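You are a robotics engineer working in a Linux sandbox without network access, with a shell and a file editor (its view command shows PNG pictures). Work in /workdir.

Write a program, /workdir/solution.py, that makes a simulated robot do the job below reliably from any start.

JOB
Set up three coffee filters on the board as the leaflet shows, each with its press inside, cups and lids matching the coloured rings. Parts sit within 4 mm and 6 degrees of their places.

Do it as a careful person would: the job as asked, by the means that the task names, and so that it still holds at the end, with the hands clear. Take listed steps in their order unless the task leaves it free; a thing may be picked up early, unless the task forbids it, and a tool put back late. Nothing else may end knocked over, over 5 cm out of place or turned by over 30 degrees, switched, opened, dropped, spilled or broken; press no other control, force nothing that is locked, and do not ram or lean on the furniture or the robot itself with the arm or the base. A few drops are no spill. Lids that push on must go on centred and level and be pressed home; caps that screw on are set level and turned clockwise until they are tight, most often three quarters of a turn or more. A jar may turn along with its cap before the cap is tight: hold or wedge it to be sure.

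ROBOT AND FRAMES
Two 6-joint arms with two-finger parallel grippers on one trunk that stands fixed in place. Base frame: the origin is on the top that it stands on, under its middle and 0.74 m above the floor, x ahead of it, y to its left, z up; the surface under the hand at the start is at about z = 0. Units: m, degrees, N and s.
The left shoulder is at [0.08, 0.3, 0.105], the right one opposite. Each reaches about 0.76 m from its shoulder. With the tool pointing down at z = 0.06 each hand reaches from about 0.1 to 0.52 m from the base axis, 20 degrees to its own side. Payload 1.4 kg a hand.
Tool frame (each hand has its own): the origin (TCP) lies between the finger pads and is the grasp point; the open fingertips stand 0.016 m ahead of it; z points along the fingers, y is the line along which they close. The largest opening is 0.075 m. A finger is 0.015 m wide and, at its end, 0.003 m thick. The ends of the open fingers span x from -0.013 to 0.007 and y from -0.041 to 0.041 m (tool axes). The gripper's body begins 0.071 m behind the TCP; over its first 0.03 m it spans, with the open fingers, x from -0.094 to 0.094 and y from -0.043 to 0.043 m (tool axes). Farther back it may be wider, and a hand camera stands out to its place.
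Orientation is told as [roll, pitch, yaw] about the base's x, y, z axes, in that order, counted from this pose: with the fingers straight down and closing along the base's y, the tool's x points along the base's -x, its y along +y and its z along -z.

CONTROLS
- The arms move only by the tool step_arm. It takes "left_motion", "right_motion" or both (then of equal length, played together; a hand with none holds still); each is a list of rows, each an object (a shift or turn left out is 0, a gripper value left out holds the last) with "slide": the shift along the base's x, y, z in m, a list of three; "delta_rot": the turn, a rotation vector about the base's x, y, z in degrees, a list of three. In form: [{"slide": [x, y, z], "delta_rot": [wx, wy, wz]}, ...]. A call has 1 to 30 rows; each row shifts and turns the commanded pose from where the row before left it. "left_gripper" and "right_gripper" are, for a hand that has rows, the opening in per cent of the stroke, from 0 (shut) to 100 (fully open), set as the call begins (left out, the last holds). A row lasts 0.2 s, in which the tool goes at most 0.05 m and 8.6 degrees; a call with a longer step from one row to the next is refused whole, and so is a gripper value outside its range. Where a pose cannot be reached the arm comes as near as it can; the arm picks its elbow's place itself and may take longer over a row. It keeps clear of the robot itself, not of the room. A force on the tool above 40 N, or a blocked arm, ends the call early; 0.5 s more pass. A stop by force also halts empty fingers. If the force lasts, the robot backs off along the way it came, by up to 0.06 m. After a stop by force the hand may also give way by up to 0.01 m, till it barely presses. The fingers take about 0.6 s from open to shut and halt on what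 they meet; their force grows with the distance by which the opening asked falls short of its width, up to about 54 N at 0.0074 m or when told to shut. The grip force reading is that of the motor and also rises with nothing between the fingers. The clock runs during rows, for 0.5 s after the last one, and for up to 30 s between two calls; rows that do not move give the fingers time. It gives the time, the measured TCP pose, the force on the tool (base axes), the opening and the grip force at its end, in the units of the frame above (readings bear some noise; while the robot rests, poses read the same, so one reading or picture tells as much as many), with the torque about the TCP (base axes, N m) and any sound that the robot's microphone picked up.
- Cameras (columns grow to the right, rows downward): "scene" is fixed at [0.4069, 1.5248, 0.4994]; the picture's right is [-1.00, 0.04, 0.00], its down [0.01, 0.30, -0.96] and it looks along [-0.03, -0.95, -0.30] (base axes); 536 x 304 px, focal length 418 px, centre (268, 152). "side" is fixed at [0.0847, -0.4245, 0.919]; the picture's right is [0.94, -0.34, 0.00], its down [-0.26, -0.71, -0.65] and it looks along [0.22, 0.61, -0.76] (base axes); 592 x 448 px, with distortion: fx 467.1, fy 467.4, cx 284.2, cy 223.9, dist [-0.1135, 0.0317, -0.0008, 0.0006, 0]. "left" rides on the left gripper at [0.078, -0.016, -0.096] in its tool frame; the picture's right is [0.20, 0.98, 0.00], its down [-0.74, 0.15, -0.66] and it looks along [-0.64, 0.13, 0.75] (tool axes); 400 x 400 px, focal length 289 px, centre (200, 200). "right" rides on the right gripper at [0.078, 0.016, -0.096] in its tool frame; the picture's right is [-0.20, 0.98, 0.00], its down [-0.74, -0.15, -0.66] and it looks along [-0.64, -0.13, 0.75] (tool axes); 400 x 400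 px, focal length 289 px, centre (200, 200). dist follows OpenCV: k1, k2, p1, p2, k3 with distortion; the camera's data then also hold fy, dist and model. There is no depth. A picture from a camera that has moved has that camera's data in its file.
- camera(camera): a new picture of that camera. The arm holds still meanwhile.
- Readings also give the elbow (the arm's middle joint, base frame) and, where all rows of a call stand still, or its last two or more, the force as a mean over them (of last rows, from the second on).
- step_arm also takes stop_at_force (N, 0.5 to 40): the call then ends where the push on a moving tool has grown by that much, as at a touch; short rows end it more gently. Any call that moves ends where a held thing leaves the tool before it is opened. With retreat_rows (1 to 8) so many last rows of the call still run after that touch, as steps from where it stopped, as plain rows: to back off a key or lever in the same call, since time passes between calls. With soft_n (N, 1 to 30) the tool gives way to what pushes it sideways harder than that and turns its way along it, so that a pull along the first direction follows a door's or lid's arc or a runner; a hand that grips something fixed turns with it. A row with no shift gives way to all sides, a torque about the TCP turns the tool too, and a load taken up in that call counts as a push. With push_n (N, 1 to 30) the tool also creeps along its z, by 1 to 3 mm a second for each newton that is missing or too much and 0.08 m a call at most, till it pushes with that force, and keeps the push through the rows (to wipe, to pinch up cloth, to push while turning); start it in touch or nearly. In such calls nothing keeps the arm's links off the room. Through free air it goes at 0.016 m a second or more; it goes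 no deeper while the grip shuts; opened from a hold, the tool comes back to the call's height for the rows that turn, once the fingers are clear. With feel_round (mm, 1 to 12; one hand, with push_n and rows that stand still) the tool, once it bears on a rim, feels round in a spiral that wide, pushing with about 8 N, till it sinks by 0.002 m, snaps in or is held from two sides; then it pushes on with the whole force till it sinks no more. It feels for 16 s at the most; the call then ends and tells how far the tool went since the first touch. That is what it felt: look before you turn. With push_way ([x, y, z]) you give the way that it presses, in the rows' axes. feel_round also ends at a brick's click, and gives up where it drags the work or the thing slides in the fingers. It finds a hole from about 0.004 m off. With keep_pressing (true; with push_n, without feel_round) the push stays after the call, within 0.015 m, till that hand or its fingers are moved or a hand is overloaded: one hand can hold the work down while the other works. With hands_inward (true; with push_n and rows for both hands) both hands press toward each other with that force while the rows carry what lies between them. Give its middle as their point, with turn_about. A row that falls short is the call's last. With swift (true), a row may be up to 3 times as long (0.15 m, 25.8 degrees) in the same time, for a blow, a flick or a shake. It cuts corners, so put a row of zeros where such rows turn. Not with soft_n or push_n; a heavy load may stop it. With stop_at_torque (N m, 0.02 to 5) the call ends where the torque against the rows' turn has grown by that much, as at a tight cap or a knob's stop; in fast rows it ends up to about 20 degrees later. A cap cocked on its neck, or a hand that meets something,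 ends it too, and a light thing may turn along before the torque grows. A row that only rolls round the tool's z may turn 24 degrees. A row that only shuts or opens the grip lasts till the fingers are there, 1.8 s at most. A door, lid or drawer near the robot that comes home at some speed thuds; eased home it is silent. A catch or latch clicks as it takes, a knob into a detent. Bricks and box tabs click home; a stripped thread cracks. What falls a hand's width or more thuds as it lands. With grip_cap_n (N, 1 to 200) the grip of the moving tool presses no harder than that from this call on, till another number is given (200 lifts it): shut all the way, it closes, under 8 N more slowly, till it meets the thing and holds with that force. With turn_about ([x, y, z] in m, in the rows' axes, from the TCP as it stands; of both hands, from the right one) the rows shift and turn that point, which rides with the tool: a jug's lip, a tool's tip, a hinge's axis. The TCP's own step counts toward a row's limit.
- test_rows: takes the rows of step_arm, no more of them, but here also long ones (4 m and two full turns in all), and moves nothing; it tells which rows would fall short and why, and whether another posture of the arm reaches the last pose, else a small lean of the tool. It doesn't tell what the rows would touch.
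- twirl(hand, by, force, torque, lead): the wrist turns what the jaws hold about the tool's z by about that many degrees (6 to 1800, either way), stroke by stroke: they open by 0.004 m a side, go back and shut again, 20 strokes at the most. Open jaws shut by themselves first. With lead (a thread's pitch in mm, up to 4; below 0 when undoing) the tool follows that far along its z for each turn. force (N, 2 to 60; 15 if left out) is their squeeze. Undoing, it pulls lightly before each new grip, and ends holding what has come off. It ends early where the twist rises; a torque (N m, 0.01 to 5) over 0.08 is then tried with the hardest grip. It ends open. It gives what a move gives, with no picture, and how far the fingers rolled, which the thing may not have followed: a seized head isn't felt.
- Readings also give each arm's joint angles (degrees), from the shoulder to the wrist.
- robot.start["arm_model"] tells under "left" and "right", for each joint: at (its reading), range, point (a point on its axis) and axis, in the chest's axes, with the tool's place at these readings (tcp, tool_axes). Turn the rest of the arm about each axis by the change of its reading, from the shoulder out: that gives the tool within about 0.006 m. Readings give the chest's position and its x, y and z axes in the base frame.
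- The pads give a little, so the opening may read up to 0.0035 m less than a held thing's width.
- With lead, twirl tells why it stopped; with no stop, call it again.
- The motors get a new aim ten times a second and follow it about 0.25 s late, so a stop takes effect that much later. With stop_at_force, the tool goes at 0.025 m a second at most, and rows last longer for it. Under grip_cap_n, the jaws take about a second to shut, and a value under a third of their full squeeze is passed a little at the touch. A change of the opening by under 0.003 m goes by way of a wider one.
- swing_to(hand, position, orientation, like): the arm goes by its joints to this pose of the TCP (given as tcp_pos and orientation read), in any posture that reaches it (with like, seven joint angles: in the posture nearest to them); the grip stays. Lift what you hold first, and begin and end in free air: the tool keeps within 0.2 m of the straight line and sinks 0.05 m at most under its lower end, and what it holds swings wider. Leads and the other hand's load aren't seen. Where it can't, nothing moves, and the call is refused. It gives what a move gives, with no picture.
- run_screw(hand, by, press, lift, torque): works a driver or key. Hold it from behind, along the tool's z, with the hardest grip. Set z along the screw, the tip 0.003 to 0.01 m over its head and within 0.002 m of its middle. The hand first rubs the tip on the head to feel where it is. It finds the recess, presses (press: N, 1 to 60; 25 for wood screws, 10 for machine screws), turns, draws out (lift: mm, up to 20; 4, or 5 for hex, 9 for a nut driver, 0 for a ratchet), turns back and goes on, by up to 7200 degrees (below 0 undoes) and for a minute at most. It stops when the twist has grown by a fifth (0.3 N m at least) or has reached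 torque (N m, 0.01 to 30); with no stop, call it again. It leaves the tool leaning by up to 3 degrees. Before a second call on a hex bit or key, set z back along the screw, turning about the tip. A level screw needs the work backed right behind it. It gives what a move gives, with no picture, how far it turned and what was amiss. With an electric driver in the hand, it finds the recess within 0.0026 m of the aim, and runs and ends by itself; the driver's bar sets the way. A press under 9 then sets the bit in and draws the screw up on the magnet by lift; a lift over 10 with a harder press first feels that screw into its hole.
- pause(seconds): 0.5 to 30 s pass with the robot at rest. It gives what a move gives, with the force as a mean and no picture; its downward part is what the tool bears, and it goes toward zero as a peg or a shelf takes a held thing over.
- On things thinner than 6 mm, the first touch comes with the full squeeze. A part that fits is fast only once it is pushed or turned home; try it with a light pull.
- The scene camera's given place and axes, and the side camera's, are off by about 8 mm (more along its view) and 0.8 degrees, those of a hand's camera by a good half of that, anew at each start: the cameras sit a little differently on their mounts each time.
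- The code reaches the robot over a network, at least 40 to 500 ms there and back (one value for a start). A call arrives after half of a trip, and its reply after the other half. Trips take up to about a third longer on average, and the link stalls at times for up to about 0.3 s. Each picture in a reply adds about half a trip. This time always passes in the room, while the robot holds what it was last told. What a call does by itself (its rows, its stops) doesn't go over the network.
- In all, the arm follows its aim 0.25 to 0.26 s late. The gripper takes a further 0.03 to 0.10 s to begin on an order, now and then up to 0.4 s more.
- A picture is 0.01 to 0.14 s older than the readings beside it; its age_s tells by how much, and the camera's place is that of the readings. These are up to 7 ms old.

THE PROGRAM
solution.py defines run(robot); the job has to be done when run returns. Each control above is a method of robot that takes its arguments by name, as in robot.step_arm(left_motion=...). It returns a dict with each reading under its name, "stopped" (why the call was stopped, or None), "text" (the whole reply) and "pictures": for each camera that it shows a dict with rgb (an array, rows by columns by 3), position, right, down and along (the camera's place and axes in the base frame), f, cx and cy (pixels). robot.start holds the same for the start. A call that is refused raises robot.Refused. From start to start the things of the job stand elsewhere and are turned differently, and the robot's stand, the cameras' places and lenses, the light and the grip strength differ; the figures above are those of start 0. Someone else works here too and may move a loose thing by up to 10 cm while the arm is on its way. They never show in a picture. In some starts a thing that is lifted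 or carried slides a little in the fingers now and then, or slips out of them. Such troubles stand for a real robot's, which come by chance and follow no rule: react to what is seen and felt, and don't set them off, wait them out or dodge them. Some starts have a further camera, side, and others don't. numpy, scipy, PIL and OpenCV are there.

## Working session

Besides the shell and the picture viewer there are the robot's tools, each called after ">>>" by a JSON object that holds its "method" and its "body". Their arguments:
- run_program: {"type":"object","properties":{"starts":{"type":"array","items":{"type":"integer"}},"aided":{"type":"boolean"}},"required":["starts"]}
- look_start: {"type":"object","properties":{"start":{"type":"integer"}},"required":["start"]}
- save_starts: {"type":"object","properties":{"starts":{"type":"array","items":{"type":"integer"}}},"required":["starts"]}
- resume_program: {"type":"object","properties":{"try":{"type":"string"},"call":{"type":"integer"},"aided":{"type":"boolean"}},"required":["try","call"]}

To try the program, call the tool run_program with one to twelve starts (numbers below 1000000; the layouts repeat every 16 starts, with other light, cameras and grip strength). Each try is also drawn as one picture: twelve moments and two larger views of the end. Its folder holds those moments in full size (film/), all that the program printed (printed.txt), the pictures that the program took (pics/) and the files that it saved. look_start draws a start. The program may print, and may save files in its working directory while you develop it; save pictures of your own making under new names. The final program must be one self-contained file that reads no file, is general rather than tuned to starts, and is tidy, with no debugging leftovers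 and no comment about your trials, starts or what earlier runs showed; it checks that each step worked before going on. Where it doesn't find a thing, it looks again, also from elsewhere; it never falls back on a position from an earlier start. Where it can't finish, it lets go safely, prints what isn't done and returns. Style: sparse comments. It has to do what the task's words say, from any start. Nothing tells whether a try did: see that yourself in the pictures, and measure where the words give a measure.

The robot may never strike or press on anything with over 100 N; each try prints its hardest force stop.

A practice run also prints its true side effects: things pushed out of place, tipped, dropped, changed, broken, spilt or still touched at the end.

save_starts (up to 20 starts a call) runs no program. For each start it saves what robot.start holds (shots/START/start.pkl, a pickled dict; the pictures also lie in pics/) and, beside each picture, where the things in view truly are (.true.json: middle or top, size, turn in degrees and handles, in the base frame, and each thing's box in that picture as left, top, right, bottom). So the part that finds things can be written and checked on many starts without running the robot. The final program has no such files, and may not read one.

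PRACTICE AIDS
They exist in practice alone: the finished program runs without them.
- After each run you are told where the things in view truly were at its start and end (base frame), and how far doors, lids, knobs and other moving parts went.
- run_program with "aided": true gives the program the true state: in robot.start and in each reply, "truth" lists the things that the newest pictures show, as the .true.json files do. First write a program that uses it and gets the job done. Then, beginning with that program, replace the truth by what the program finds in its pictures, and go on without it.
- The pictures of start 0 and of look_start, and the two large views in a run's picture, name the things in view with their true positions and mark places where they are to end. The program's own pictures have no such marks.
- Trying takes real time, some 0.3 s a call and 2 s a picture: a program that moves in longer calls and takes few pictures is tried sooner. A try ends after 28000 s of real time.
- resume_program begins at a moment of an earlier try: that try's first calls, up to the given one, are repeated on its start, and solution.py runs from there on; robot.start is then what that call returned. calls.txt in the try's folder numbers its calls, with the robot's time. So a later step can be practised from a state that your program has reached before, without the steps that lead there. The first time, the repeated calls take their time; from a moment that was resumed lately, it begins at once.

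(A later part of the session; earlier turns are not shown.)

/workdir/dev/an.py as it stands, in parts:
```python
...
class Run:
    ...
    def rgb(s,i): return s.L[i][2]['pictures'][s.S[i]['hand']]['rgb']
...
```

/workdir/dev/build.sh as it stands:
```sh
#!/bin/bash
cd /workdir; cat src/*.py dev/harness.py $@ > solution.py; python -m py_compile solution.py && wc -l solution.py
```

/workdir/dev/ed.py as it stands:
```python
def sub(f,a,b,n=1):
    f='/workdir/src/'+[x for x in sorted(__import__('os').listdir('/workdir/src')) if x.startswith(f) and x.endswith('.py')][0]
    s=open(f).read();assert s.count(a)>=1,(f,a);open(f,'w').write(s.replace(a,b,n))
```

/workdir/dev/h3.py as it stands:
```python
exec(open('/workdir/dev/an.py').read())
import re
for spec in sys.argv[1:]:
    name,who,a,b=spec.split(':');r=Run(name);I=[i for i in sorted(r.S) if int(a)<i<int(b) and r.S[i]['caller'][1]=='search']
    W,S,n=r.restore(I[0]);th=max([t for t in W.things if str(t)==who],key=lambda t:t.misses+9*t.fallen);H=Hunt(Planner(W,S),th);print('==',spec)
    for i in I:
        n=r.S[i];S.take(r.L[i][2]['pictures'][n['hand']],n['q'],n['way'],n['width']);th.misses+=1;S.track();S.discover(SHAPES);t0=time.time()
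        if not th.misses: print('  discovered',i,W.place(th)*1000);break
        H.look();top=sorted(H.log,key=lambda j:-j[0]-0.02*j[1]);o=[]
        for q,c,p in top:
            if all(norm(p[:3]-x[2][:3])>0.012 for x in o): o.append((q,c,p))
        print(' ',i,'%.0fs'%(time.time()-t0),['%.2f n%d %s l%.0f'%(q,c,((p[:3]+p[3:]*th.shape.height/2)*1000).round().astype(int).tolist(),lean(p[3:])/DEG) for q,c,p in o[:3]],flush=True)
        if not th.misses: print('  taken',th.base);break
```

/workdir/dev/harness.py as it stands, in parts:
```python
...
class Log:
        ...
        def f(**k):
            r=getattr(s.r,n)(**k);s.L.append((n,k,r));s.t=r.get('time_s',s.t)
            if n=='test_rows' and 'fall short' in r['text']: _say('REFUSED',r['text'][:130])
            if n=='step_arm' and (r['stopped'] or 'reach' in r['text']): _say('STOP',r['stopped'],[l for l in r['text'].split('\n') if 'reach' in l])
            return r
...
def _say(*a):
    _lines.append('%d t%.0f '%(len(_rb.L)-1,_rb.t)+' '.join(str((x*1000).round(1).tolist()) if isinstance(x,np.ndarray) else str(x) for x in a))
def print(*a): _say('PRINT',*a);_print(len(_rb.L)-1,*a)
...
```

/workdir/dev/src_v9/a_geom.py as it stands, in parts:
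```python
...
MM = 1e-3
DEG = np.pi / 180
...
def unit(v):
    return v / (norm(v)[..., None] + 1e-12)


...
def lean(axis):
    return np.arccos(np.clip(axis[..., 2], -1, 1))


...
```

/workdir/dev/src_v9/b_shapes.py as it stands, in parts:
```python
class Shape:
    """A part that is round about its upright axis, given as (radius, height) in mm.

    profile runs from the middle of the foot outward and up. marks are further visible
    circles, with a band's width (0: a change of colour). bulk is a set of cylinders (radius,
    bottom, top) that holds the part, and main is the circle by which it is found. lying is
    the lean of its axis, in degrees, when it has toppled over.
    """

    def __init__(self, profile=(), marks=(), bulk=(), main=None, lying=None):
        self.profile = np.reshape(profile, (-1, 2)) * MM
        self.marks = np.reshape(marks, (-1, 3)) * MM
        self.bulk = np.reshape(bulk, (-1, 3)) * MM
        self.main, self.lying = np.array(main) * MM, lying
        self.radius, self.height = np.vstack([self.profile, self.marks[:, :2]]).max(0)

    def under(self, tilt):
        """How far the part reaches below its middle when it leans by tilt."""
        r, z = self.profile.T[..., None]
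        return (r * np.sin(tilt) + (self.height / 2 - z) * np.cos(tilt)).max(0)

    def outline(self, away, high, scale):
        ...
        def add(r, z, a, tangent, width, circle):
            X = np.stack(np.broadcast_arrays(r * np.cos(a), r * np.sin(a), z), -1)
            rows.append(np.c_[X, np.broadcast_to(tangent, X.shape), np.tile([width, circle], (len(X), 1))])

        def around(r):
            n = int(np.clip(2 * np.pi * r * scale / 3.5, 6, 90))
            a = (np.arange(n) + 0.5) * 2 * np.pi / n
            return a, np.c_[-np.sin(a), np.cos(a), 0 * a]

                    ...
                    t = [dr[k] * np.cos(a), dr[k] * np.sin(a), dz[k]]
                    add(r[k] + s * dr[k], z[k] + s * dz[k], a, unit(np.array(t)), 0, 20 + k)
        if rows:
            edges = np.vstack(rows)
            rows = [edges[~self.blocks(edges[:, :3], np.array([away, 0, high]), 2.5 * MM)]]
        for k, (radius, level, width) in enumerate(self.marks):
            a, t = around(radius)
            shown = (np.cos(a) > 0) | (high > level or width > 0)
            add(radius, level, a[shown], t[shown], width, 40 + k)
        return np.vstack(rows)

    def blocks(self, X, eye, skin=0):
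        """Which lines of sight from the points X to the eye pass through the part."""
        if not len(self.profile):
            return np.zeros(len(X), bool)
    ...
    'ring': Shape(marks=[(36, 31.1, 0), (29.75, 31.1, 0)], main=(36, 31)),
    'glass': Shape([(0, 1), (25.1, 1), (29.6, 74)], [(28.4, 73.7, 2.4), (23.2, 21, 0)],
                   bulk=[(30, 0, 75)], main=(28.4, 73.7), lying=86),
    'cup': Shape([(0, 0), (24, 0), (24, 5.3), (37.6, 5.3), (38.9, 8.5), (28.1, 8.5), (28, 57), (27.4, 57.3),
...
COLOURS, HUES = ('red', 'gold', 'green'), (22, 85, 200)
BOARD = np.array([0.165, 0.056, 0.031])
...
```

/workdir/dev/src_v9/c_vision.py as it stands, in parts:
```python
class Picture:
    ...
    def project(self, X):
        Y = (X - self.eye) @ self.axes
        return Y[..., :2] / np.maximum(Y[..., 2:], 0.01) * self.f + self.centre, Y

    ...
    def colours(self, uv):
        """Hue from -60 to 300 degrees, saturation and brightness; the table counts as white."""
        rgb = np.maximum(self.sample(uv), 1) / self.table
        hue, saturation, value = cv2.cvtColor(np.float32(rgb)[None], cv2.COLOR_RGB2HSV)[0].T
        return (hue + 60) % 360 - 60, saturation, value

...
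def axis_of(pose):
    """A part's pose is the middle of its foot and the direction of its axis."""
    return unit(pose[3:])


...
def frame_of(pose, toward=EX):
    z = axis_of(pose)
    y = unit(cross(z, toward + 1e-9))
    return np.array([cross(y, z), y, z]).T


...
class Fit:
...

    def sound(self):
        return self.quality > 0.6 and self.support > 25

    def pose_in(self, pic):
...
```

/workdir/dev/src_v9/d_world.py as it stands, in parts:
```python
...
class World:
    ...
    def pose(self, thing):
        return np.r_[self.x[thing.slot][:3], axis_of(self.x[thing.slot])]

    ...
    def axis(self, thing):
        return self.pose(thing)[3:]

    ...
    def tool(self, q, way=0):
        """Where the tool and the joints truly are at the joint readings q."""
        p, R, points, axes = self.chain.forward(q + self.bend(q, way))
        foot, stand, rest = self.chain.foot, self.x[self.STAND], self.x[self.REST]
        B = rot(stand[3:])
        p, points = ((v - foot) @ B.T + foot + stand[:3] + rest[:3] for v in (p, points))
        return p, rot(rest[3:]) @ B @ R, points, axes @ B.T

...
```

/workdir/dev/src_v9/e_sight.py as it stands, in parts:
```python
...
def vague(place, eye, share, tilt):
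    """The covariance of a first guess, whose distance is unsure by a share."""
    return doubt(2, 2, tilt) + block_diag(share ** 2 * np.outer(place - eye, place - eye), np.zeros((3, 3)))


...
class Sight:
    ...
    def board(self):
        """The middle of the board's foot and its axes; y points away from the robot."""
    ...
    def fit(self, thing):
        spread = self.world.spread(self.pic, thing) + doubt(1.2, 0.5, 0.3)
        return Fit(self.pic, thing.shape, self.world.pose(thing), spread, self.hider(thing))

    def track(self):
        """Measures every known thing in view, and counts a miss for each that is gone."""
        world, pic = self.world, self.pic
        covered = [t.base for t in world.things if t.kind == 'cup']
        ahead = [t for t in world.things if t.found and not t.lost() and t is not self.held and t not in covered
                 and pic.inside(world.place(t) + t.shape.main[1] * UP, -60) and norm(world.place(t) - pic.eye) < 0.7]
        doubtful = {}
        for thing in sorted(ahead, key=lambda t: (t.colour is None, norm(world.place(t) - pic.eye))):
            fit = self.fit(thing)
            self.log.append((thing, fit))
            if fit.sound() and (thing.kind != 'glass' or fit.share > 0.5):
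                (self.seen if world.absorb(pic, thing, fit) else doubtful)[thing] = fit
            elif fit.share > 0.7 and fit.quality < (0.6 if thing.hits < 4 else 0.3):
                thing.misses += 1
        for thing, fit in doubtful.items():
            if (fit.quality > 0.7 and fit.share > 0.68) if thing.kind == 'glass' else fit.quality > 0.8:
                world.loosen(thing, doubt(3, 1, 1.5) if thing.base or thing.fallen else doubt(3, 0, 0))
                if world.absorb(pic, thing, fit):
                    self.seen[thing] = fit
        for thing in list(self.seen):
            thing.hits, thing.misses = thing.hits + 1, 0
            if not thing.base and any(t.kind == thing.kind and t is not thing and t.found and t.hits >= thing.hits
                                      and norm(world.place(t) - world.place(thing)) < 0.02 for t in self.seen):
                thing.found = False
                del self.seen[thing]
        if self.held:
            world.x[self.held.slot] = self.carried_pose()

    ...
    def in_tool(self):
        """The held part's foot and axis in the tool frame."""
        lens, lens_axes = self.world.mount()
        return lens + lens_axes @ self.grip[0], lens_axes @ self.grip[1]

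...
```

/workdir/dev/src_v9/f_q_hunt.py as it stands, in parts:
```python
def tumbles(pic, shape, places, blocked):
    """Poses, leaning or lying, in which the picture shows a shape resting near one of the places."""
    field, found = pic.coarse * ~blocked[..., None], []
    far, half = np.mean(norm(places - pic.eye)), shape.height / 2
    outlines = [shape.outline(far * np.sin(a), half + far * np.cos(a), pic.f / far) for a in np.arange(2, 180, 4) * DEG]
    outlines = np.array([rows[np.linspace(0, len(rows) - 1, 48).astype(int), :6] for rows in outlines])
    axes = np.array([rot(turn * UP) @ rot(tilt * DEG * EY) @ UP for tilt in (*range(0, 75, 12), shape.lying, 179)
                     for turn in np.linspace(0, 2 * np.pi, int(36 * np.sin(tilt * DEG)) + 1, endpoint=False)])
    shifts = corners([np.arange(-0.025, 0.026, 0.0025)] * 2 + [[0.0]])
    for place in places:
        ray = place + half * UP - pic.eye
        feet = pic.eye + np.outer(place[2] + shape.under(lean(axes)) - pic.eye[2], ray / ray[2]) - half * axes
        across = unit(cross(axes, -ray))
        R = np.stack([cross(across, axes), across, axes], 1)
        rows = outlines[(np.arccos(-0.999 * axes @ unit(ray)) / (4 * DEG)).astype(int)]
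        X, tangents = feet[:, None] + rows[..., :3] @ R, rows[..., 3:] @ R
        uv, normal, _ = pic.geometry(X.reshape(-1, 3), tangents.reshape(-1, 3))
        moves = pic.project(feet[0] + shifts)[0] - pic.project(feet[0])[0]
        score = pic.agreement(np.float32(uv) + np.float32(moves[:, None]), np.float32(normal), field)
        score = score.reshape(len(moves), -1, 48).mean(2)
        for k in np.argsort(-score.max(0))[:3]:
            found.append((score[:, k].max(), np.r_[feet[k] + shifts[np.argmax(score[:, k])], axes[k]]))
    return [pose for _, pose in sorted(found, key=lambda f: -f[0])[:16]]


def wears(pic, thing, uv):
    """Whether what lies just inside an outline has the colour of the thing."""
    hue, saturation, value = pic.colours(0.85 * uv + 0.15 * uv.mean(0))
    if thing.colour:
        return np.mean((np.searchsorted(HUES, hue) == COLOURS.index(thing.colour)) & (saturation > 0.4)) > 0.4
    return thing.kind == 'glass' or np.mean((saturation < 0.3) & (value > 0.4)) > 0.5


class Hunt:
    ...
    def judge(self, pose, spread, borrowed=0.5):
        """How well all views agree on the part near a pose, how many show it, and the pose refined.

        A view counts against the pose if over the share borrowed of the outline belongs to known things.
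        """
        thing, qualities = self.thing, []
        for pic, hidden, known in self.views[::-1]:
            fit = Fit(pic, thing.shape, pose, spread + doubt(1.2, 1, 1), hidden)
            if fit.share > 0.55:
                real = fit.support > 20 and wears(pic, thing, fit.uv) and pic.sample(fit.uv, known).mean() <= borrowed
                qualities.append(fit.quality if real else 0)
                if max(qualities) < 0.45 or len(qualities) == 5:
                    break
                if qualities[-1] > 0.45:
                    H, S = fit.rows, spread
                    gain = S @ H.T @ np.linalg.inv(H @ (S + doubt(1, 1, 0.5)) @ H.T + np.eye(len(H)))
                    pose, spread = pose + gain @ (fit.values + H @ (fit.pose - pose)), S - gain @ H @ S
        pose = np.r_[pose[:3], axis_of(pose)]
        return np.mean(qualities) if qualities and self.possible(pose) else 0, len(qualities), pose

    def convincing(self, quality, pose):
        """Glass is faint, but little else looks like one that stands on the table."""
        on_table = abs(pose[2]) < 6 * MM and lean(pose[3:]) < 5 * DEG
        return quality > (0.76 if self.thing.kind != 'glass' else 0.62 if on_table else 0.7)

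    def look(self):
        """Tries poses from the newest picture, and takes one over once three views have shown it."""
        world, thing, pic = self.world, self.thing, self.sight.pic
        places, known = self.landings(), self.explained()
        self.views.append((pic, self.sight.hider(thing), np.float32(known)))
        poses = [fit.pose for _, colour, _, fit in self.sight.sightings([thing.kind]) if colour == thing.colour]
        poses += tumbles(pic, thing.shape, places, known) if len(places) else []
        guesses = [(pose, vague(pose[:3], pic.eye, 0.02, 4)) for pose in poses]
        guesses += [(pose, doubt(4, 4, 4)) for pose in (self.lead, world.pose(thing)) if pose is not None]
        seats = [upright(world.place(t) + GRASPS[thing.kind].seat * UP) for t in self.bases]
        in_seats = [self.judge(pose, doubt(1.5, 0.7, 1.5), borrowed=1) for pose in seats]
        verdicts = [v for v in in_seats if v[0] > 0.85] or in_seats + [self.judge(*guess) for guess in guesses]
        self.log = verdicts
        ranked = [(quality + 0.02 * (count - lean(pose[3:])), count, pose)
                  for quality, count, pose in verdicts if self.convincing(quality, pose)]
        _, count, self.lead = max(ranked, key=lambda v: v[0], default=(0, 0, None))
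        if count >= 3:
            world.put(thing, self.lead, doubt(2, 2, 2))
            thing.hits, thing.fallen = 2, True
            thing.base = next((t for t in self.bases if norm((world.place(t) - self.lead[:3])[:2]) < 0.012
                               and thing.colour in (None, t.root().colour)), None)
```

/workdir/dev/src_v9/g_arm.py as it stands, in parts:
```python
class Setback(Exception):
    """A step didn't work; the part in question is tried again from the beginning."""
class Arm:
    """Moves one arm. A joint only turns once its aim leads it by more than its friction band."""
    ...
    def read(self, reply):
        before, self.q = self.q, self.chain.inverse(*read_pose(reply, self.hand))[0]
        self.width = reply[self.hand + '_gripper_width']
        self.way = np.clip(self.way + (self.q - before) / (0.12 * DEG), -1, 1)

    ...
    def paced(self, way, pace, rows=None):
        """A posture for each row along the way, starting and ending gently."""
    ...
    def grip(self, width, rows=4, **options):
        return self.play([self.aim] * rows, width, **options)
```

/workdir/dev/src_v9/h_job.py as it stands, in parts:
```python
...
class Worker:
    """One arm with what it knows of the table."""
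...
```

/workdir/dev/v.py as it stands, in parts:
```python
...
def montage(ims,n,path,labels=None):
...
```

```bash
cd /workdir; cat > /tmp/e.py <<'E'
exec(open('/workdir/dev/ed.py').read())
sub('b','''    circles, with a band's width (0: a change of colour). bulk is a set of cylinders (radius,
    bottom, top) that holds the part, and main is the circle by which it is found. lying is
    the lean of its axis, in degrees, when it has toppled over.
    """

    def __init__(self, profile=(), marks=(), bulk=(), main=None, lying=None):
        self.profile = np.reshape(profile, (-1, 2)) * MM
''','''    circles, with a band's width (0: a change of colour); flanks show from the side only. bulk is
    a set of cylinders (radius, bottom, top) that holds the part, and main is the circle by which
    it is found. lying is the lean of its axis, in degrees, when it has toppled over.
    """

    def __init__(self, profile=(), marks=(), flanks=(), bulk=(), main=None, lying=None):
        self.profile, self.flanks = np.reshape(profile, (-1, 2)) * MM, np.reshape(flanks, (-1, 2)) * MM
''')
sub('b','''            add(radius, level, a[shown], t[shown], width, 40 + k)
''','''            add(radius, level, a[shown], t[shown], width, 40 + k)
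        for k, (radius, level) in enumerate(self.flanks):
            a, t = around(radius)
            shown = (np.cos(a) > 0) & (abs(high - level) < 0.6 * away)
            add(radius, level, a[shown], t[shown], 0, 50 + k)
''')
sub('b','''[(28.4, 73.7, 2.4), (23.2, 21, 0)],
''','''[(28.4, 73.7, 2.4), (23.2, 21, 0)], [(22.6, 7.8)],
''')
sub('f_q','''    return [pose for _, pose in sorted(found, key=lambda f: -f[0])[:16]]


def wears(pic, thing, uv):
    """Whether what lies just inside an outline has the colour of the thing."""
    hue, saturation, value = pic.colours(0.85 * uv + 0.15 * uv.mean(0))
    if thing.colour:
        return np.mean((np.searchsorted(HUES, hue) == COLOURS.index(thing.colour)) & (saturation > 0.4)) > 0.4
    return thing.kind == 'glass' or np.mean((saturation < 0.3) & (value > 0.4)) > 0.5
''','''    return [pose for _, pose in sorted(found, key=lambda f: -f[0])]


def milky(pic, pose):
    """Whether a glass at this pose would hold bright milk, over a darker foot if it shows its side."""
    sight = unit(pic.eye - pose[:3])
    R, side = frame_of(pose, sight), abs(sight @ axis_of(pose)) < 0.5
    X = np.array([(20 * side, y, z) for z in (15, 3) for y in (-10, 0, 10)]) * MM @ R.T + pose[:3]
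    _, saturation, (milk, foot) = np.median(np.reshape(pic.colours(pic.project(X)[0]), (3, 2, 3)), 2)
    return saturation[0] < 0.35 and milk > 0.8 and (not side or foot < milk - 0.2)


def wears(pic, thing, fit):
    """Whether what lies inside a fitted outline has the colour of the thing."""
    if thing.kind == 'glass':
        return milky(pic, fit.pose)
    hue, saturation, value = pic.colours(0.85 * fit.uv + 0.15 * fit.uv.mean(0))
    if thing.colour:
        return np.mean((np.searchsorted(HUES, hue) == COLOURS.index(thing.colour)) & (saturation > 0.4)) > 0.4
    return np.mean((saturation < 0.3) & (value > 0.4)) > 0.5
''')
sub('f_q','wears(pic, thing, fit.uv)','wears(pic, thing, fit)')
sub('f_q','''        guesses = [(pose, vague(pose[:3], pic.eye, 0.02, 4)) for pose in poses]
''','''        poses = [pose for pose in poses if thing.kind != 'glass' or milky(pic, pose)]
        guesses = [(pose, vague(pose[:3], pic.eye, 0.02, 4)) for pose in poses[:16]]
''')
sub('f_q','''        """Glass is faint, but little else looks like one that stands on the table."""
        on_table = abs(pose[2]) < 6 * MM and lean(pose[3:]) < 5 * DEG
        return quality > (0.76 if self.thing.kind != 'glass' else 0.62 if on_table else 0.7)
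''','''        """Glass is faint, but little else looks like one that stands or lies on the table."""
        shape, tilt = self.thing.shape, lean(pose[3:])
        gap = pose[2] + shape.height / 2 * pose[5] - shape.under(tilt)[0]
        resting = abs(gap) < 8 * MM and (tilt < 5 * DEG or abs(tilt - shape.lying * DEG) < 10 * DEG)
        return quality > (0.76 if self.thing.kind != 'glass' else 0.55 if resting else 0.72)
''')
E
python /tmp/e.py; sed -i "s/print('  taken',th.base)/print('  taken',th.base,W.pose(th)[3:].round(2).tolist())/" dev/h3.py; export OMP_NUM_THREADS=1 OPENBLAS_NUM_THREADS=1
(timeout 560 python dev/h3.py '025_start2:glass:86:130' '025_start6:glass:68:120' '025_start10:glass:44:60'  '023_start3:glass:86:105' '024_start69:glass:65:75' > /tmp/o1.txt 2>&1 &
timeout 560 python dev/h3.py '025_start9:glass:75:110' '025_start12:glass:33:56' '023_start11:glass:93:127' '023_start9:glass:42:80' > /tmp/o2.txt 2>&1 ; wait); cut -c1-150 /tmp/o1.txt /tmp/o2.txt
```

```text
== 025_start2:glass:86:130
  89 4s ['0.68 n1 [358, 201, 135] l29', '0.00 n1 [304, 137, 56] l0', '0.00 n1 [378, 214, 67] l0']
  93 5s ['0.63 n2 [242, 268, 25] l86', '0.41 n1 [262, 228, 28] l86', '0.40 n1 [246, 264, 36] l0']
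  96 6s ['0.64 n2 [242, 269, 25] l86', '0.61 n2 [109, 179, 32] l12', '0.29 n2 [106, 167, 32] l21']
  123 6s ['0.63 n2 [242, 269, 25] l86', '0.38 n1 [150, 231, 43] l48', '0.29 n4 [357, 211, 130] l34']
  126 6s ['0.64 n3 [241, 269, 25] l86', '0.45 n5 [365, 211, 126] l20', '0.00 n5 [364, 211, 106] l9']
  taken None [-0.51, 0.86, 0.07]
== 025_start6:glass:68:120
  71 3s ['0.81 n1 [314, -417, 30] l10', '0.79 n1 [317, -423, 32] l14', '0.62 n1 [320, -233, 39] l11']
  74 4s ['0.60 n1 [301, -415, 30] l16', '0.57 n2 [277, -316, 23] l91', '0.56 n2 [314, -228, 35] l2']
  77 5s ['0.59 n3 [275, -316, 27] l85', '0.50 n2 [300, -416, 31] l21', '0.44 n1 [265, -299, 43] l48']
  taken None [-1.0, -0.03, 0.09]
== 025_start10:glass:44:60
  47 4s ['0.95 n1 [242, -141, 63] l1', '0.71 n1 [227, -138, 66] l25', '0.67 n1 [244, -141, 78] l179']
  50 4s ['0.98 n2 [243, -141, 65] l1', '0.65 n2 [240, -135, 69] l13', '0.62 n1 [239, -276, 46] l29']
  53 6s ['0.94 n3 [243, -141, 67] l1', '0.71 n3 [238, -137, 66] l10', '0.66 n3 [234, -144, 67] l17']
  taken None [0.01, -0.0, 1.0]
== 023_start3:glass:86:105
  89 3s ['0.93 n1 [315, 135, 56] l1']
  92 3s ['0.97 n2 [315, 135, 56] l1']
  98 4s ['0.96 n3 [315, 135, 56] l1']
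  taken green ring [-0.01, -0.0, 1.0]
== 024_start69:glass:65:75
  68 3s ['0.78 n1 [577, -354, 38] l0', '0.64 n1 [601, -362, 33] l31', '0.41 n1 [475, -399, 43] l24']
  71 4s ['0.80 n2 [578, -356, 36] l0', '0.61 n2 [592, -366, 34] l23', '0.60 n2 [594, -356, 35] l22']
  74 5s ['0.80 n3 [579, -356, 35] l0', '0.62 n3 [598, -358, 32] l28', '0.51 n3 [597, -351, 34] l30']
  taken None [-0.01, 0.0, 1.0]
== 025_start9:glass:75:110
  78 4s ['0.69 n1 [340, -299, 25] l88', '0.48 n1 [366, -257, 51] l73', '0.42 n1 [304, -252, 44] l36']
  81 5s ['0.67 n2 [340, -299, 24] l87', '0.67 n1 [349, -123, 136] l32', '0.33 n1 [331, -232, 44] l36']
  84 6s ['0.66 n3 [340, -299, 24] l88', '0.49 n2 [360, -102, 131] l178', '0.44 n1 [385, -277, 35] l72']
  taken None [-0.65, -0.76, 0.03]
== 025_start12:glass:33:56
  36 3s ['0.61 n1 [609, 346, 19] l86', '0.38 n1 [560, 315, 59] l86', '0.38 n1 [617, 360, 44] l36']
  39 3s ['0.36 n1 [559, 314, 59] l86', '0.35 n1 [427, 368, 43] l48', '0.30 n2 [418, 347, 37] l2']
  42 5s ['0.65 n3 [608, 345, 21] l87', '0.51 n2 [359, 319, 34] l31', '0.41 n1 [559, 318, 59] l86']
  taken None [0.75, 0.65, 0.05]
== 023_start11:glass:93:127
  96 4s ['0.85 n1 [392, -292, 56] l1', '0.73 n1 [392, -291, 92] l160', '0.71 n1 [407, -300, 50] l22']
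  102 4s ['0.90 n2 [389, -291, 63] l0', '0.66 n2 [389, -292, 84] l179', '0.33 n1 [389, -316, 43] l48']
  105 6s ['0.92 n3 [389, -291, 65] l0', '0.63 n3 [388, -292, 78] l180', '0.51 n2 [348, -203, 129] l34']
  taken None [-0.0, -0.01, 1.0]
== 023_start9:glass:42:80
  45 3s ['0.91 n1 [322, -57, 64] l1', '0.72 n1 [327, -44, 52] l15', '0.71 n1 [328, -40, 57] l28']
  51 5s ['0.95 n2 [325, -59, 66] l1', '0.64 n2 [325, -60, 86] l175', '0.64 n1 [266, -183, 33] l8']
  57 5s ['0.98 n3 [326, -60, 66] l1', '0.72 n3 [326, -60, 79] l177', '0.37 n1 [296, -65, 43] l48']
  taken None [-0.01, -0.01, 1.0]
```

```bash
cd /workdir; cat > /tmp/e.py <<'E'
exec(open('/workdir/dev/ed.py').read())
sub('c','''    def sound(self):
        return self.quality > 0.6 and self.support > 25
''','''    def sound(self, least=0.6):
        return self.quality > least and self.support > 25
''')
sub('e','''            if fit.sound() and (thing.kind != 'glass' or fit.share > 0.5):
''','''            faint = thing.kind == 'glass' and lean(world.axis(thing)) > 60 * DEG
            if fit.sound(0.45 if faint else 0.6) and (thing.kind != 'glass' or fit.share > 0.5):
''')
sub('e','''fit.quality < (0.6 if thing.hits < 4 else 0.3):''','''fit.quality < (0.6 if thing.hits < 4 and not faint else 0.3):''')
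E
python /tmp/e.py
cat > dev/inject_glass.py <<'E'

_follow=Arm.follow;_W=[];_rng=np.random.default_rng(int(time.time()*1000)%100000);_done={};_n=[0]
_place=Worker.place
def _place2(self,base,spot):
    part=self.sight.held;_W[:]=[self]
    if base is not None and part not in _done: _done[part]=_n[0]<1
    try: return _place(self,base,spot)
    finally: _W[:]=[]
Worker.place=_place2
def _follow2(self,way,pace=0.03,width=None,**o):
    if _W and pace==0.022 and _done.get(_W[0].sight.held):
        w=_W[0];part=w.sight.held;_done[part]=False
        Q=self.paced(way,0.004);P,R=w.world.tool(Q)[:2];F=P+R@w.sight.in_tool()[0];mid,ax=w.sight.board()
        ok=np.nonzero((abs((F-mid)@ax)[:,:2]>BOARD[:2]+0.0).any(1)&(F[:,2]>0.07))[0]
        if len(ok):
            k=_rng.choice(ok);_n[0]+=1
            _follow(self,list(Q[:k+1][::-5][::-1]),pace)
            self.grip(min(part.grasp.width+0.02,0.075),4);self.width=0
            _say('PRINT inject',part,(F[k]-mid)@ax);return True
    return _follow(self,way,pace,width,**o)
Arm.follow=_follow2
_su=Worker.set_up
def _su2(self,kind,ring):
    if kind!='glass': raise Setback('enough')
    _su(self,kind,ring)
    if _n[0] and all(not t.fallen for t in self.world.things) and any(hasattr(t,'_was') for t in self.world.things): raise Setback('enough, recovered')
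Worker.set_up=_su2
_tip=Worker.tip_up
def _tip2(self,spot):
    self.sight.held._was=1;_say('tip_up',spot);return _tip(self,spot)
Worker.tip_up=_tip2
Worker.undone=lambda s:[]
E
dev/build.sh dev/inject_glass.py
```

```text
1999 solution.py
```

>>> {"method": "run_program", "body": {"starts": [2,6,9,12,3,11], "aided": true}}

```text
start 2: the program ran to its end; ended at 284 s after 122 calls; force stops 0; side effects: none; picture: runs/026_start2/film.png
truly, at the start (base frame, m): milk glass middle [0.345, 0.504, 0.038], turned -164.0 degrees; red filter cup middle [0.073, 0.067, 0.029], turned -137.0 degrees; filter press middle [0.305, 0.351, 0.014], turned -143.0 degrees; red filter lid middle [0.181, 0.229, 0.014], turned -121.0 degrees; milk glass middle [0.256, 0.006, 0.038], turned -138.0 degrees; gold filter cup middle [0.542, 0.495, 0.029], turned -117.0 degrees; filter press middle [0.288, 0.27, 0.014], turned -137.0 degrees; gold filter lid middle [0.106, 0.175, 0.014], turned -140.0 degrees; milk glass middle [0.556, 0.359, 0.038], turned -142.0 degrees; green filter cup middle [0.143, -0.065, 0.029], turned -139.0 degrees; filter press middle [0.382, 0.378, 0.014], turned -121.0 degrees; green filter lid middle [0.441, 0.435, 0.014], turned -142.0 degrees; coffee board middle [0.385, 0.209, 0.016], turned -135.0 degrees; condensed milk tin middle [0.364, -0.421, 0.043], turned -117.0 degrees; roast coffee tin middle [0.293, -0.491, 0.043], turned -113.0 degrees; leaflet middle [0.566, -0.049, 0.133], turned -136.0 degrees
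truly, at the end (base frame, m): milk glass middle [0.345, 0.504, 0.038], turned -164.0 degrees; red filter cup middle [0.073, 0.067, 0.029], turned -137.0 degrees; filter press middle [0.305, 0.351, 0.014], turned -143.0 degrees; red filter lid middle [0.181, 0.229, 0.014], turned -121.0 degrees; milk glass middle [0.385, 0.209, 0.057], turned 9.0 degrees; gold filter cup middle [0.542, 0.495, 0.029], turned -117.0 degrees; filter press middle [0.288, 0.27, 0.014], turned -137.0 degrees; gold filter lid middle [0.106, 0.175, 0.014], turned -140.0 degrees; milk glass middle [0.46, 0.282, 0.057], turned -150.0 degrees; green filter cup middle [0.143, -0.065, 0.029], turned -139.0 degrees; filter press middle [0.382, 0.378, 0.014], turned -121.0 degrees; green filter lid middle [0.441, 0.435, 0.014], turned -142.0 degrees; roast coffee tin middle [0.293, -0.491, 0.043], turned -113.0 degrees; condensed milk tin middle [0.364, -0.421, 0.043], turned -117.0 degrees; coffee board middle [0.385, 0.209, 0.016], turned -135.0 degrees; peppercorn tin middle [0.032, -0.753, 0.043], turned -157.0 degrees
59 the glass slipped out
120 enough, recovered
122 All three filters are set up.

start 6: the program ran to its end; ended at 1199 s after 236 calls; force stops 0; side effects: none; picture: runs/026_start6/film.png
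truly, at the start (base frame, m): milk glass middle [0.112, -0.048, 0.038], turned -47.0 degrees; red filter cup middle [0.611, -0.51, 0.029], turned -38.0 degrees; filter press middle [0.322, -0.225, 0.014], turned -48.0 degrees; red filter lid middle [0.431, -0.361, 0.014], turned -39.0 degrees; milk glass middle [0.63, -0.3, 0.038], turned -41.0 degrees; gold filter cup middle [0.144, 0.061, 0.029], turned -26.0 degrees; filter press middle [0.362, -0.284, 0.014], turned -59.0 degrees; gold filter lid middle [0.316, -0.425, 0.014], turned -71.0 degrees; milk glass middle [0.238, -0.024, 0.038], turned -43.0 degrees; green filter cup middle [0.702, -0.442, 0.029], turned -20.0 degrees; filter press middle [0.256, -0.268, 0.014], turned -52.0 degrees; green filter lid middle [0.168, -0.207, 0.014], turned -14.0 degrees; coffee board middle [0.428, -0.18, 0.016], turned -45.0 degrees; leaflet middle [0.59, 0.04, 0.133], turned -27.0 degrees
truly, at the end (base frame, m): milk glass middle [0.112, -0.048, 0.038], turned -47.0 degrees; red filter cup middle [0.611, -0.51, 0.029], turned -38.0 degrees; filter press middle [0.322, -0.225, 0.014], turned -48.0 degrees; red filter lid middle [0.431, -0.361, 0.014], turned -39.0 degrees; milk glass middle [0.63, -0.3, 0.038], turned -41.0 degrees; gold filter cup middle [0.144, 0.061, 0.029], turned -26.0 degrees; filter press middle [0.362, -0.284, 0.014], turned -59.0 degrees; gold filter lid middle [0.316, -0.425, 0.014], turned -71.0 degrees; milk glass middle [0.202, 0.005, 0.028], turned -115.0 degrees; green filter cup middle [0.702, -0.442, 0.029], turned -20.0 degrees; filter press middle [0.256, -0.268, 0.014], turned -52.0 degrees; green filter lid middle [0.168, -0.207, 0.014], turned -14.0 degrees; lamp oil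 bottle middle [0.074, 0.781, 0.103], turned -23.0 degrees
42 the glass slipped out
87 the glass is not where it was
102 the glass is not where it was
114 the glass is not where it was
126 the glass is not where it was
138 the glass is not where it was
236 not to be found: glass
236 gave up on the glass of the red ring
236 All three filters are set up.

start 9: the program ran to its end; ended at 274 s after 137 calls; force stops 0; side effects: none; picture: runs/026_start9/film.png
truly, at the start (base frame, m): milk glass middle [0.104, -0.165, 0.038], turned -58.0 degrees; red filter cup middle [0.52, -0.53, 0.029], turned -34.0 degrees; filter press middle [0.318, -0.252, 0.014], turned -48.0 degrees; red filter lid middle [0.297, -0.351, 0.014], turned -22.0 degrees; milk glass middle [0.618, -0.324, 0.038], turned -55.0 degrees; gold filter cup middle [0.156, 0.051, 0.029], turned -42.0 degrees; filter press middle [0.38, -0.299, 0.014], turned -51.0 degrees; gold filter lid middle [0.422, -0.469, 0.014], turned -72.0 degrees; milk glass middle [0.281, 0.009, 0.038], turned -30.0 degrees; green filter cup middle [0.698, -0.424, 0.029], turned -62.0 degrees; filter press middle [0.259, -0.196, 0.014], turned -58.0 degrees; green filter lid middle [0.183, -0.094, 0.014], turned -79.0 degrees; leaflet middle [0.572, 0.14, 0.133], turned -30.0 degrees
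truly, at the end (base frame, m): milk glass middle [0.502, -0.254, 0.057], turned -97.0 degrees; red filter cup middle [0.52, -0.53, 0.029], turned -34.0 degrees; filter press middle [0.318, -0.252, 0.014], turned -48.0 degrees; red filter lid middle [0.297, -0.351, 0.014], turned -22.0 degrees; milk glass middle [0.428, -0.18, 0.057], turned -20.0 degrees; gold filter cup middle [0.156, 0.051, 0.029], turned -42.0 degrees; filter press middle [0.38, -0.299, 0.014], turned -51.0 degrees; gold filter lid middle [0.422, -0.469, 0.014], turned -72.0 degrees; milk glass middle [0.353, -0.105, 0.057], turned -87.0 degrees; green filter cup middle [0.698, -0.424, 0.029], turned -62.0 degrees; filter press middle [0.259, -0.196, 0.014], turned -58.0 degrees; green filter lid middle [0.183, -0.094, 0.014], turned -79.0 degrees; coffee board middle [0.428, -0.18, 0.016], turned -45.0 degrees; lamp oil bottle middle [0.074, 0.781, 0.103], turned -23.0 degrees
44 the glass slipped out
137 enough
137 All three filters are set up.

start 12: the program ran to its end; ended at 633 s after 215 calls; force stops 0; side effects: none; picture: runs/026_start12/film.png
truly, at the start (base frame, m): milk glass middle [0.523, 0.512, 0.038], turned -167.0 degrees; red filter cup middle [0.051, 0.142, 0.029], turned -117.0 degrees; filter press middle [0.353, 0.311, 0.014], turned -163.0 degrees; red filter lid middle [0.228, 0.179, 0.014], turned -132.0 degrees; milk glass middle [0.348, -0.066, 0.038], turned -97.0 degrees; gold filter cup middle [0.749, 0.373, 0.029], turned -136.0 degrees; filter press middle [0.315, 0.226, 0.014], turned -121.0 degrees; gold filter lid middle [0.194, 0.07, 0.014], turned -148.0 degrees; milk glass middle [0.621, 0.282, 0.038], turned -126.0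 degrees; green filter cup middle [0.153, -0.038, 0.029], turned -100.0 degrees; filter press middle [0.428, 0.346, 0.014], turned -125.0 degrees; green filter lid middle [0.583, 0.397, 0.014], turned -121.0 degrees; coffee board middle [0.421, 0.173, 0.016], turned -135.0 degrees; condensed milk tin middle [0.4, -0.456, 0.043], turned -117.0 degrees; roast coffee tin middle [0.329, -0.527, 0.043], turned -113.0 degrees; leaflet middle [0.654, -0.133, 0.133], turned -134.0 degrees
truly, at the end (base frame, m): milk glass middle [0.521, 0.515, 0.038], turned -168.0 degrees; red filter cup middle [0.051, 0.142, 0.029], turned -117.0 degrees; filter press middle [0.353, 0.311, 0.014], turned -163.0 degrees; red filter lid middle [0.228, 0.179, 0.014], turned -132.0 degrees; milk glass middle [0.348, -0.066, 0.038], turned -97.0 degrees; gold filter cup middle [0.749, 0.373, 0.029], turned -136.0 degrees; filter press middle [0.315, 0.226, 0.014], turned -121.0 degrees; gold filter lid middle [0.194, 0.07, 0.014], turned -148.0 degrees; milk glass middle [0.495, 0.248, 0.057], turned -101.0 degrees; green filter cup middle [0.153, -0.038, 0.029], turned -100.0 degrees; filter press middle [0.428, 0.346, 0.014], turned -125.0 degrees; green filter lid middle [0.585, 0.396, 0.014], turned -128.0 degrees; roast coffee tin middle [0.329, -0.527, 0.043], turned -113.0 degrees; condensed milk tin middle [0.4, -0.456, 0.043], turned -117.0 degrees; coffee board middle [0.421, 0.173, 0.016], turned -135.0 degrees; peppercorn tin middle [0.067, -0.788, 0.043], turned -157.0 degrees
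33 the glass slipped out
213 enough, recovered
215 All three filters are set up.

start 3: the program ran to its end; ended at 684 s after 165 calls; force stops 0; side effects: none; picture: runs/026_start3/film.png
truly, at the start (base frame, m): milk glass middle [0.481, 0.548, 0.038], turned -163.0 degrees; red filter cup middle [0.046, 0.097, 0.029], turned -129.0 degrees; filter press middle [0.329, 0.314, 0.014], turned -143.0 degrees; red filter lid middle [0.184, 0.234, 0.014], turned -158.0 degrees; milk glass middle [0.298, -0.024, 0.038], turned -132.0 degrees; gold filter cup middle [0.604, 0.509, 0.029], turned -119.0 degrees; filter press middle [0.286, 0.249, 0.014], turned -139.0 degrees; gold filter lid middle [0.142, 0.136, 0.014], turned -141.0 degrees; milk glass middle [0.556, 0.354, 0.038], turned -123.0 degrees; green filter cup middle [0.146, -0.052, 0.029], turned -141.0 degrees; filter press middle [0.29, 0.397, 0.014], turned -114.0 degrees; green filter lid middle [0.451, 0.45, 0.014], turned -142.0 degrees; coffee board middle [0.385, 0.209, 0.016], turned -135.0 degrees; condensed milk tin middle [0.364, -0.421, 0.043], turned -117.0 degrees; roast coffee tin middle [0.293, -0.491, 0.043], turned -113.0 degrees; leaflet middle [0.633, -0.011, 0.133], turned -137.0 degrees
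truly, at the end (base frame, m): milk glass middle [0.481, 0.548, 0.038], turned -163.0 degrees; red filter cup middle [0.046, 0.097, 0.029], turned -129.0 degrees; filter press middle [0.329, 0.314, 0.014], turned -143.0 degrees; red filter lid middle [0.184, 0.234, 0.014], turned -158.0 degrees; milk glass middle [0.405, -0.006, 0.028], turned -154.0 degrees; gold filter cup middle [0.604, 0.509, 0.029], turned -119.0 degrees; filter press middle [0.286, 0.249, 0.014], turned -139.0 degrees; gold filter lid middle [0.142, 0.136, 0.014], turned -141.0 degrees; milk glass middle [0.46, 0.282, 0.057], turned -133.0 degrees; green filter cup middle [0.146, -0.052, 0.029], turned -141.0 degrees; filter press middle [0.29, 0.397, 0.014], turned -114.0 degrees; green filter lid middle [0.451, 0.45, 0.014], turned -142.0 degrees; roast coffee tin middle [0.293, -0.491, 0.043], turned -113.0 degrees; condensed milk tin middle [0.364, -0.421, 0.043], turned -117.0 degrees; coffee board middle [0.385, 0.209, 0.016], turned -135.0 degrees; peppercorn tin middle [0.032, -0.753, 0.043], turned -157.0 degrees
68 the glass slipped out
165 not to be found: glass
165 gave up on the glass of the gold ring
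165 All three filters are set up.

start 11: the program ran to its end; ended at 297 s after 142 calls; force stops 0; side effects: none; picture: runs/026_start11/film.png
truly, at the start (base frame, m): milk glass middle [0.016, -0.106, 0.038], turned -50.0 degrees; red filter cup middle [0.517, -0.5, 0.029], turned -62.0 degrees; filter press middle [0.237, -0.239, 0.014], turned -47.0 degrees; red filter lid middle [0.318, -0.374, 0.014], turned -68.0 degrees; milk glass middle [0.545, -0.303, 0.038], turned -32.0 degrees; gold filter cup middle [0.124, 0.057, 0.029], turned -36.0 degrees; filter press middle [0.277, -0.296, 0.014], turned -42.0 degrees; gold filter lid middle [0.378, -0.445, 0.014], turned -31.0 degrees; milk glass middle [0.222, 0.021, 0.038], turned -46.0 degrees; green filter cup middle [0.635, -0.436, 0.029], turned -76.0 degrees; filter press middle [0.171, -0.206, 0.014], turned -43.0 degrees; green filter lid middle [0.11, -0.135, 0.014], turned -69.0 degrees; leaflet middle [0.527, 0.027, 0.133], turned -25.0 degrees
truly, at the end (base frame, m): milk glass middle [0.016, -0.106, 0.038], turned -50.0 degrees; red filter cup middle [0.517, -0.5, 0.029], turned -62.0 degrees; filter press middle [0.237, -0.239, 0.014], turned -47.0 degrees; red filter lid middle [0.262, -0.373, 0.014], turned -64.0 degrees; milk glass middle [0.356, -0.18, 0.057], turned 67.0 degrees; gold filter cup middle [0.124, 0.057, 0.029], turned -36.0 degrees; filter press middle [0.277, -0.296, 0.014], turned -42.0 degrees; gold filter lid middle [0.378, -0.445, 0.014], turned -31.0 degrees; milk glass middle [0.283, -0.106, 0.057], turned -67.0 degrees; green filter cup middle [0.635, -0.436, 0.029], turned -76.0 degrees; filter press middle [0.171, -0.206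, 0.014], turned -43.0 degrees; green filter lid middle [0.11, -0.135, 0.014], turned -69.0 degrees; coffee board middle [0.357, -0.18, 0.016], turned -45.0 degrees; leaflet middle [0.527, 0.027, 0.133], turned -25.0 degrees; lamp oil bottle middle [0.004, 0.781, 0.103], turned -23.0 degrees
55 the glass is not where it was
73 the glass slipped out
140 enough, recovered
142 All three filters are set up.
```

```bash
cd /workdir; for s in 6 3 12; do echo "== $s"; grep -E "hunt|PRINT|tip_up|grasp" runs/026_start$s/notes.txt | sed 's/np.float64//; s/\.0,/,/g; s/\.0\]/]/g' | cut -c1-90 | awk 'NR<=16 || /PRINT|tip_up|grasp| 2 0 /' | head -32; done; cat > dev/k4.py <<'E'
exec(open('/workdir/dev/an.py').read())
ims=[];lab=[]
for name,xy in eval(sys.argv[1]):
    r=Run(name);i0=int([l for l in open(f'runs/{name}/notes.txt') if 'inject' in l][0].split()[0]);c=[]
    for i,n in r.S.items():
        if i>i0:
            Y=(np.r_[xy,0.028]-n['eye'])@n['axes'];uv=Y[:2]/Y[2]*289+200
            if Y[2]>0 and 40<uv[0]<360 and 40<uv[1]<260: c.append((i,uv,Y[2]))
    print(name,[x[0] for x in c])
    for i,uv,d in c[:12]:
        h=int(0.075*289/d);im=cv2.getRectSubPix(np.ascontiguousarray(r.rgb(i)),(2*h,2*h),tuple(map(float,uv)));ims.append(cv2.resize(im,(200,200),interpolation=cv2.INTER_CUBIC));lab.append('%s %d d%.0f'%(name[9:],i,d*1000))
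montage(ims,6,'view/a.png',lab)
E
python dev/k4.py "(('026_start6',(.202,.005)),('026_start3',(.405,-.006)))"
```

```text
== 6
35 t76 grasp glass [0.6, -0.5, 0.9]
42 t89 PRINT inject glass [-183.6, -7, 70.3]
42 t89 PRINT the glass slipped out
45 t95 hunt glass 6 3 None [((0.38), 1, [383, -67, 55], 72)]
48 t102 hunt glass 6 4 None [((0.31), 1, [388, -74, 55], 72)]
51 t109 hunt glass 6 5 None [((0.27), 1, [290, -164, 14], 36)]
55 t124 hunt glass 6 6 None [((0.66), 1, [314, -224, -0], 15)]
58 t134 hunt glass 6 7 None [((0.53), 2, [311, -221, 1], 3)]
61 t144 hunt glass 6 8 None [((0.37), 1, [182, 15, 9], 24)]
64 t154 hunt glass 6 9 None [((0.21), 1, [265, -200, 18], 48)]
67 t164 hunt glass 6 10 None [((0.47), 5, [223, -17, 30], 87)]
71 t181 hunt glass 6 11 None [((0.6), 2, [354, -287, -4], 7)]
74 t193 hunt glass 6 12 None [((0.55), 4, [247, -265, 6], 10)]
78 t213 hunt glass 6 13 None [((0.0), 1, [347, -107, 19], 0)]
81 t225 hunt glass 6 14 None [((0.42), 5, [224, -16, 28], 88)]
84 t242 hunt glass 2 0 None [((0.57), 4, [351, -284, 1], 2)]
87 t256 PRINT the glass is not where it was
99 t298 hunt glass 2 0 None [((0.62), 4, [252, -272, 2], 1)]
102 t322 PRINT the glass is not where it was
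111 t352 hunt glass 2 0 None [((0.6), 3, [307, -418, -4], 16)]
114 t369 PRINT the glass is not where it was
123 t402 hunt glass 2 0 None [((0.63), 3, [352, -284, 0], 5)]
126 t419 PRINT the glass is not where it was
135 t449 hunt glass 2 0 None [((0.6), 3, [312, -224, 2], 7)]
138 t465 PRINT the glass is not where it was
236 t1198 PRINT not to be found: glass
236 t1198 PRINT gave up on the glass of the red ring
236 t1198 PRINT All three filters are set up.
== 3
26 t60 grasp glass [-1.1, 0.2, 0.3]
61 t112 grasp glass [-0.7, 0.8, -1.6]
68 t126 PRINT inject glass [119.1, 63.7, 76.6]
68 t126 PRINT the glass slipped out
71 t132 hunt glass 6 3 None [((0.25), 1, [266, 106, 25], 86)]
74 t140 hunt glass 6 4 None [((0.4), 1, [403, 10, 75], 179)]
77 t148 hunt glass 6 5 None [((0.46), 3, [410, 0, 68], 176)]
80 t157 hunt glass 6 6 None [((0.3), 1, [424, -19, 21], 60)]
83 t168 hunt glass 6 7 None [((0.41), 1, [185, 93, 9], 24)]
86 t178 hunt glass 6 8 None [((0.43), 1, [151, 153, 21], 60)]
90 t196 hunt glass 6 9 None [((0.43), 1, [295, 246, 14], 36)]
93 t207 hunt glass 6 10 None [((0.47), 4, [289, 253, -0], 17)]
97 t227 hunt glass 6 11 None [((0.54), 5, [150, 146, 8], 14)]
100 t244 hunt glass 6 12 None [((0.38), 1, [143, 130, 21], 60)]
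103 t257 hunt glass 6 13 None [((0.4), 1, [160, 130, 18], 48)]
106 t270 hunt glass 6 14 None [((0.42), 1, [306, 335, 21], 60)]
165 t683 PRINT not to be found: glass
165 t683 PRINT gave up on the glass of the gold ring
165 t683 PRINT All three filters are set up.
== 12
26 t64 grasp glass [0.1, -1, 0.4]
33 t80 PRINT inject glass [-168, 2.1, 71.4]
33 t80 PRINT the glass slipped out
36 t86 hunt glass 8 3 None [((0.39), 1, [608, 320, 75], 179)]
39 t96 hunt glass 8 4 None [((0.58), 2, [572, 306, 26], 88)]
42 t105 hunt glass 2 0 None [((0.62), 3, [572, 305, 26], 88)]
49 t126 grasp glass [-0, -0.3, 0.7]
53 t134 tip_up [400, 460, 0]
63 t163 hunt glass 6 3 None [((0.58), 1, [373, 457, 19], 86)]
66 t171 hunt glass 6 4 None [((0.6), 2, [373, 457, 24], 85)]
69 t179 hunt glass 2 0 None [((0.59), 3, [373, 456, 22], 86)]
76 t198 grasp glass [0.4, 1, 0.9]
80 t207 tip_up [400, 460, 0]
90 t234 hunt glass 5 3 None [((0.61), 1, [394, 457, 27], 88)]
93 t243 hunt glass 5 4 None [((0.62), 2, [395, 456, 26], 87)]
96 t252 hunt glass 2 0 None [((0.65), 3, [399, 456, 19], 87)]
101 t269 grasp glass [-0.9, -0.5, -0.8]
105 t280 tip_up [400, 460, 0]
124 t354 hunt glass 2 0 None [((0.55), 4, [400, 464, 22], 87)]
131 t381 grasp glass [0.7, -0.5, 1.5]
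135 t393 tip_up [400, 460, 0]
158 t480 hunt glass 2 0 None [((0.64), 5, [389, 454, 20], 87)]
164 t506 grasp glass [0.3, 0, 0.8]
168 t516 tip_up [400, 460, 0]
184 t563 hunt glass 2 0 None [((0.93), 3, [361, 447, -1], 1)]
189 t583 grasp glass [-0.8, 1.2, -1.2]
213 t626 PRINT enough, recovered
215 t633 PRINT All three filters are set up.
026_start6 [45, 48, 51, 55, 58, 61, 67, 78, 81, 123, 132, 157, 171, 174, 185, 191, 204, 207, 217, 233]
026_start3 [77, 80, 83, 90, 93, 97, 100, 119, 123, 143]
```

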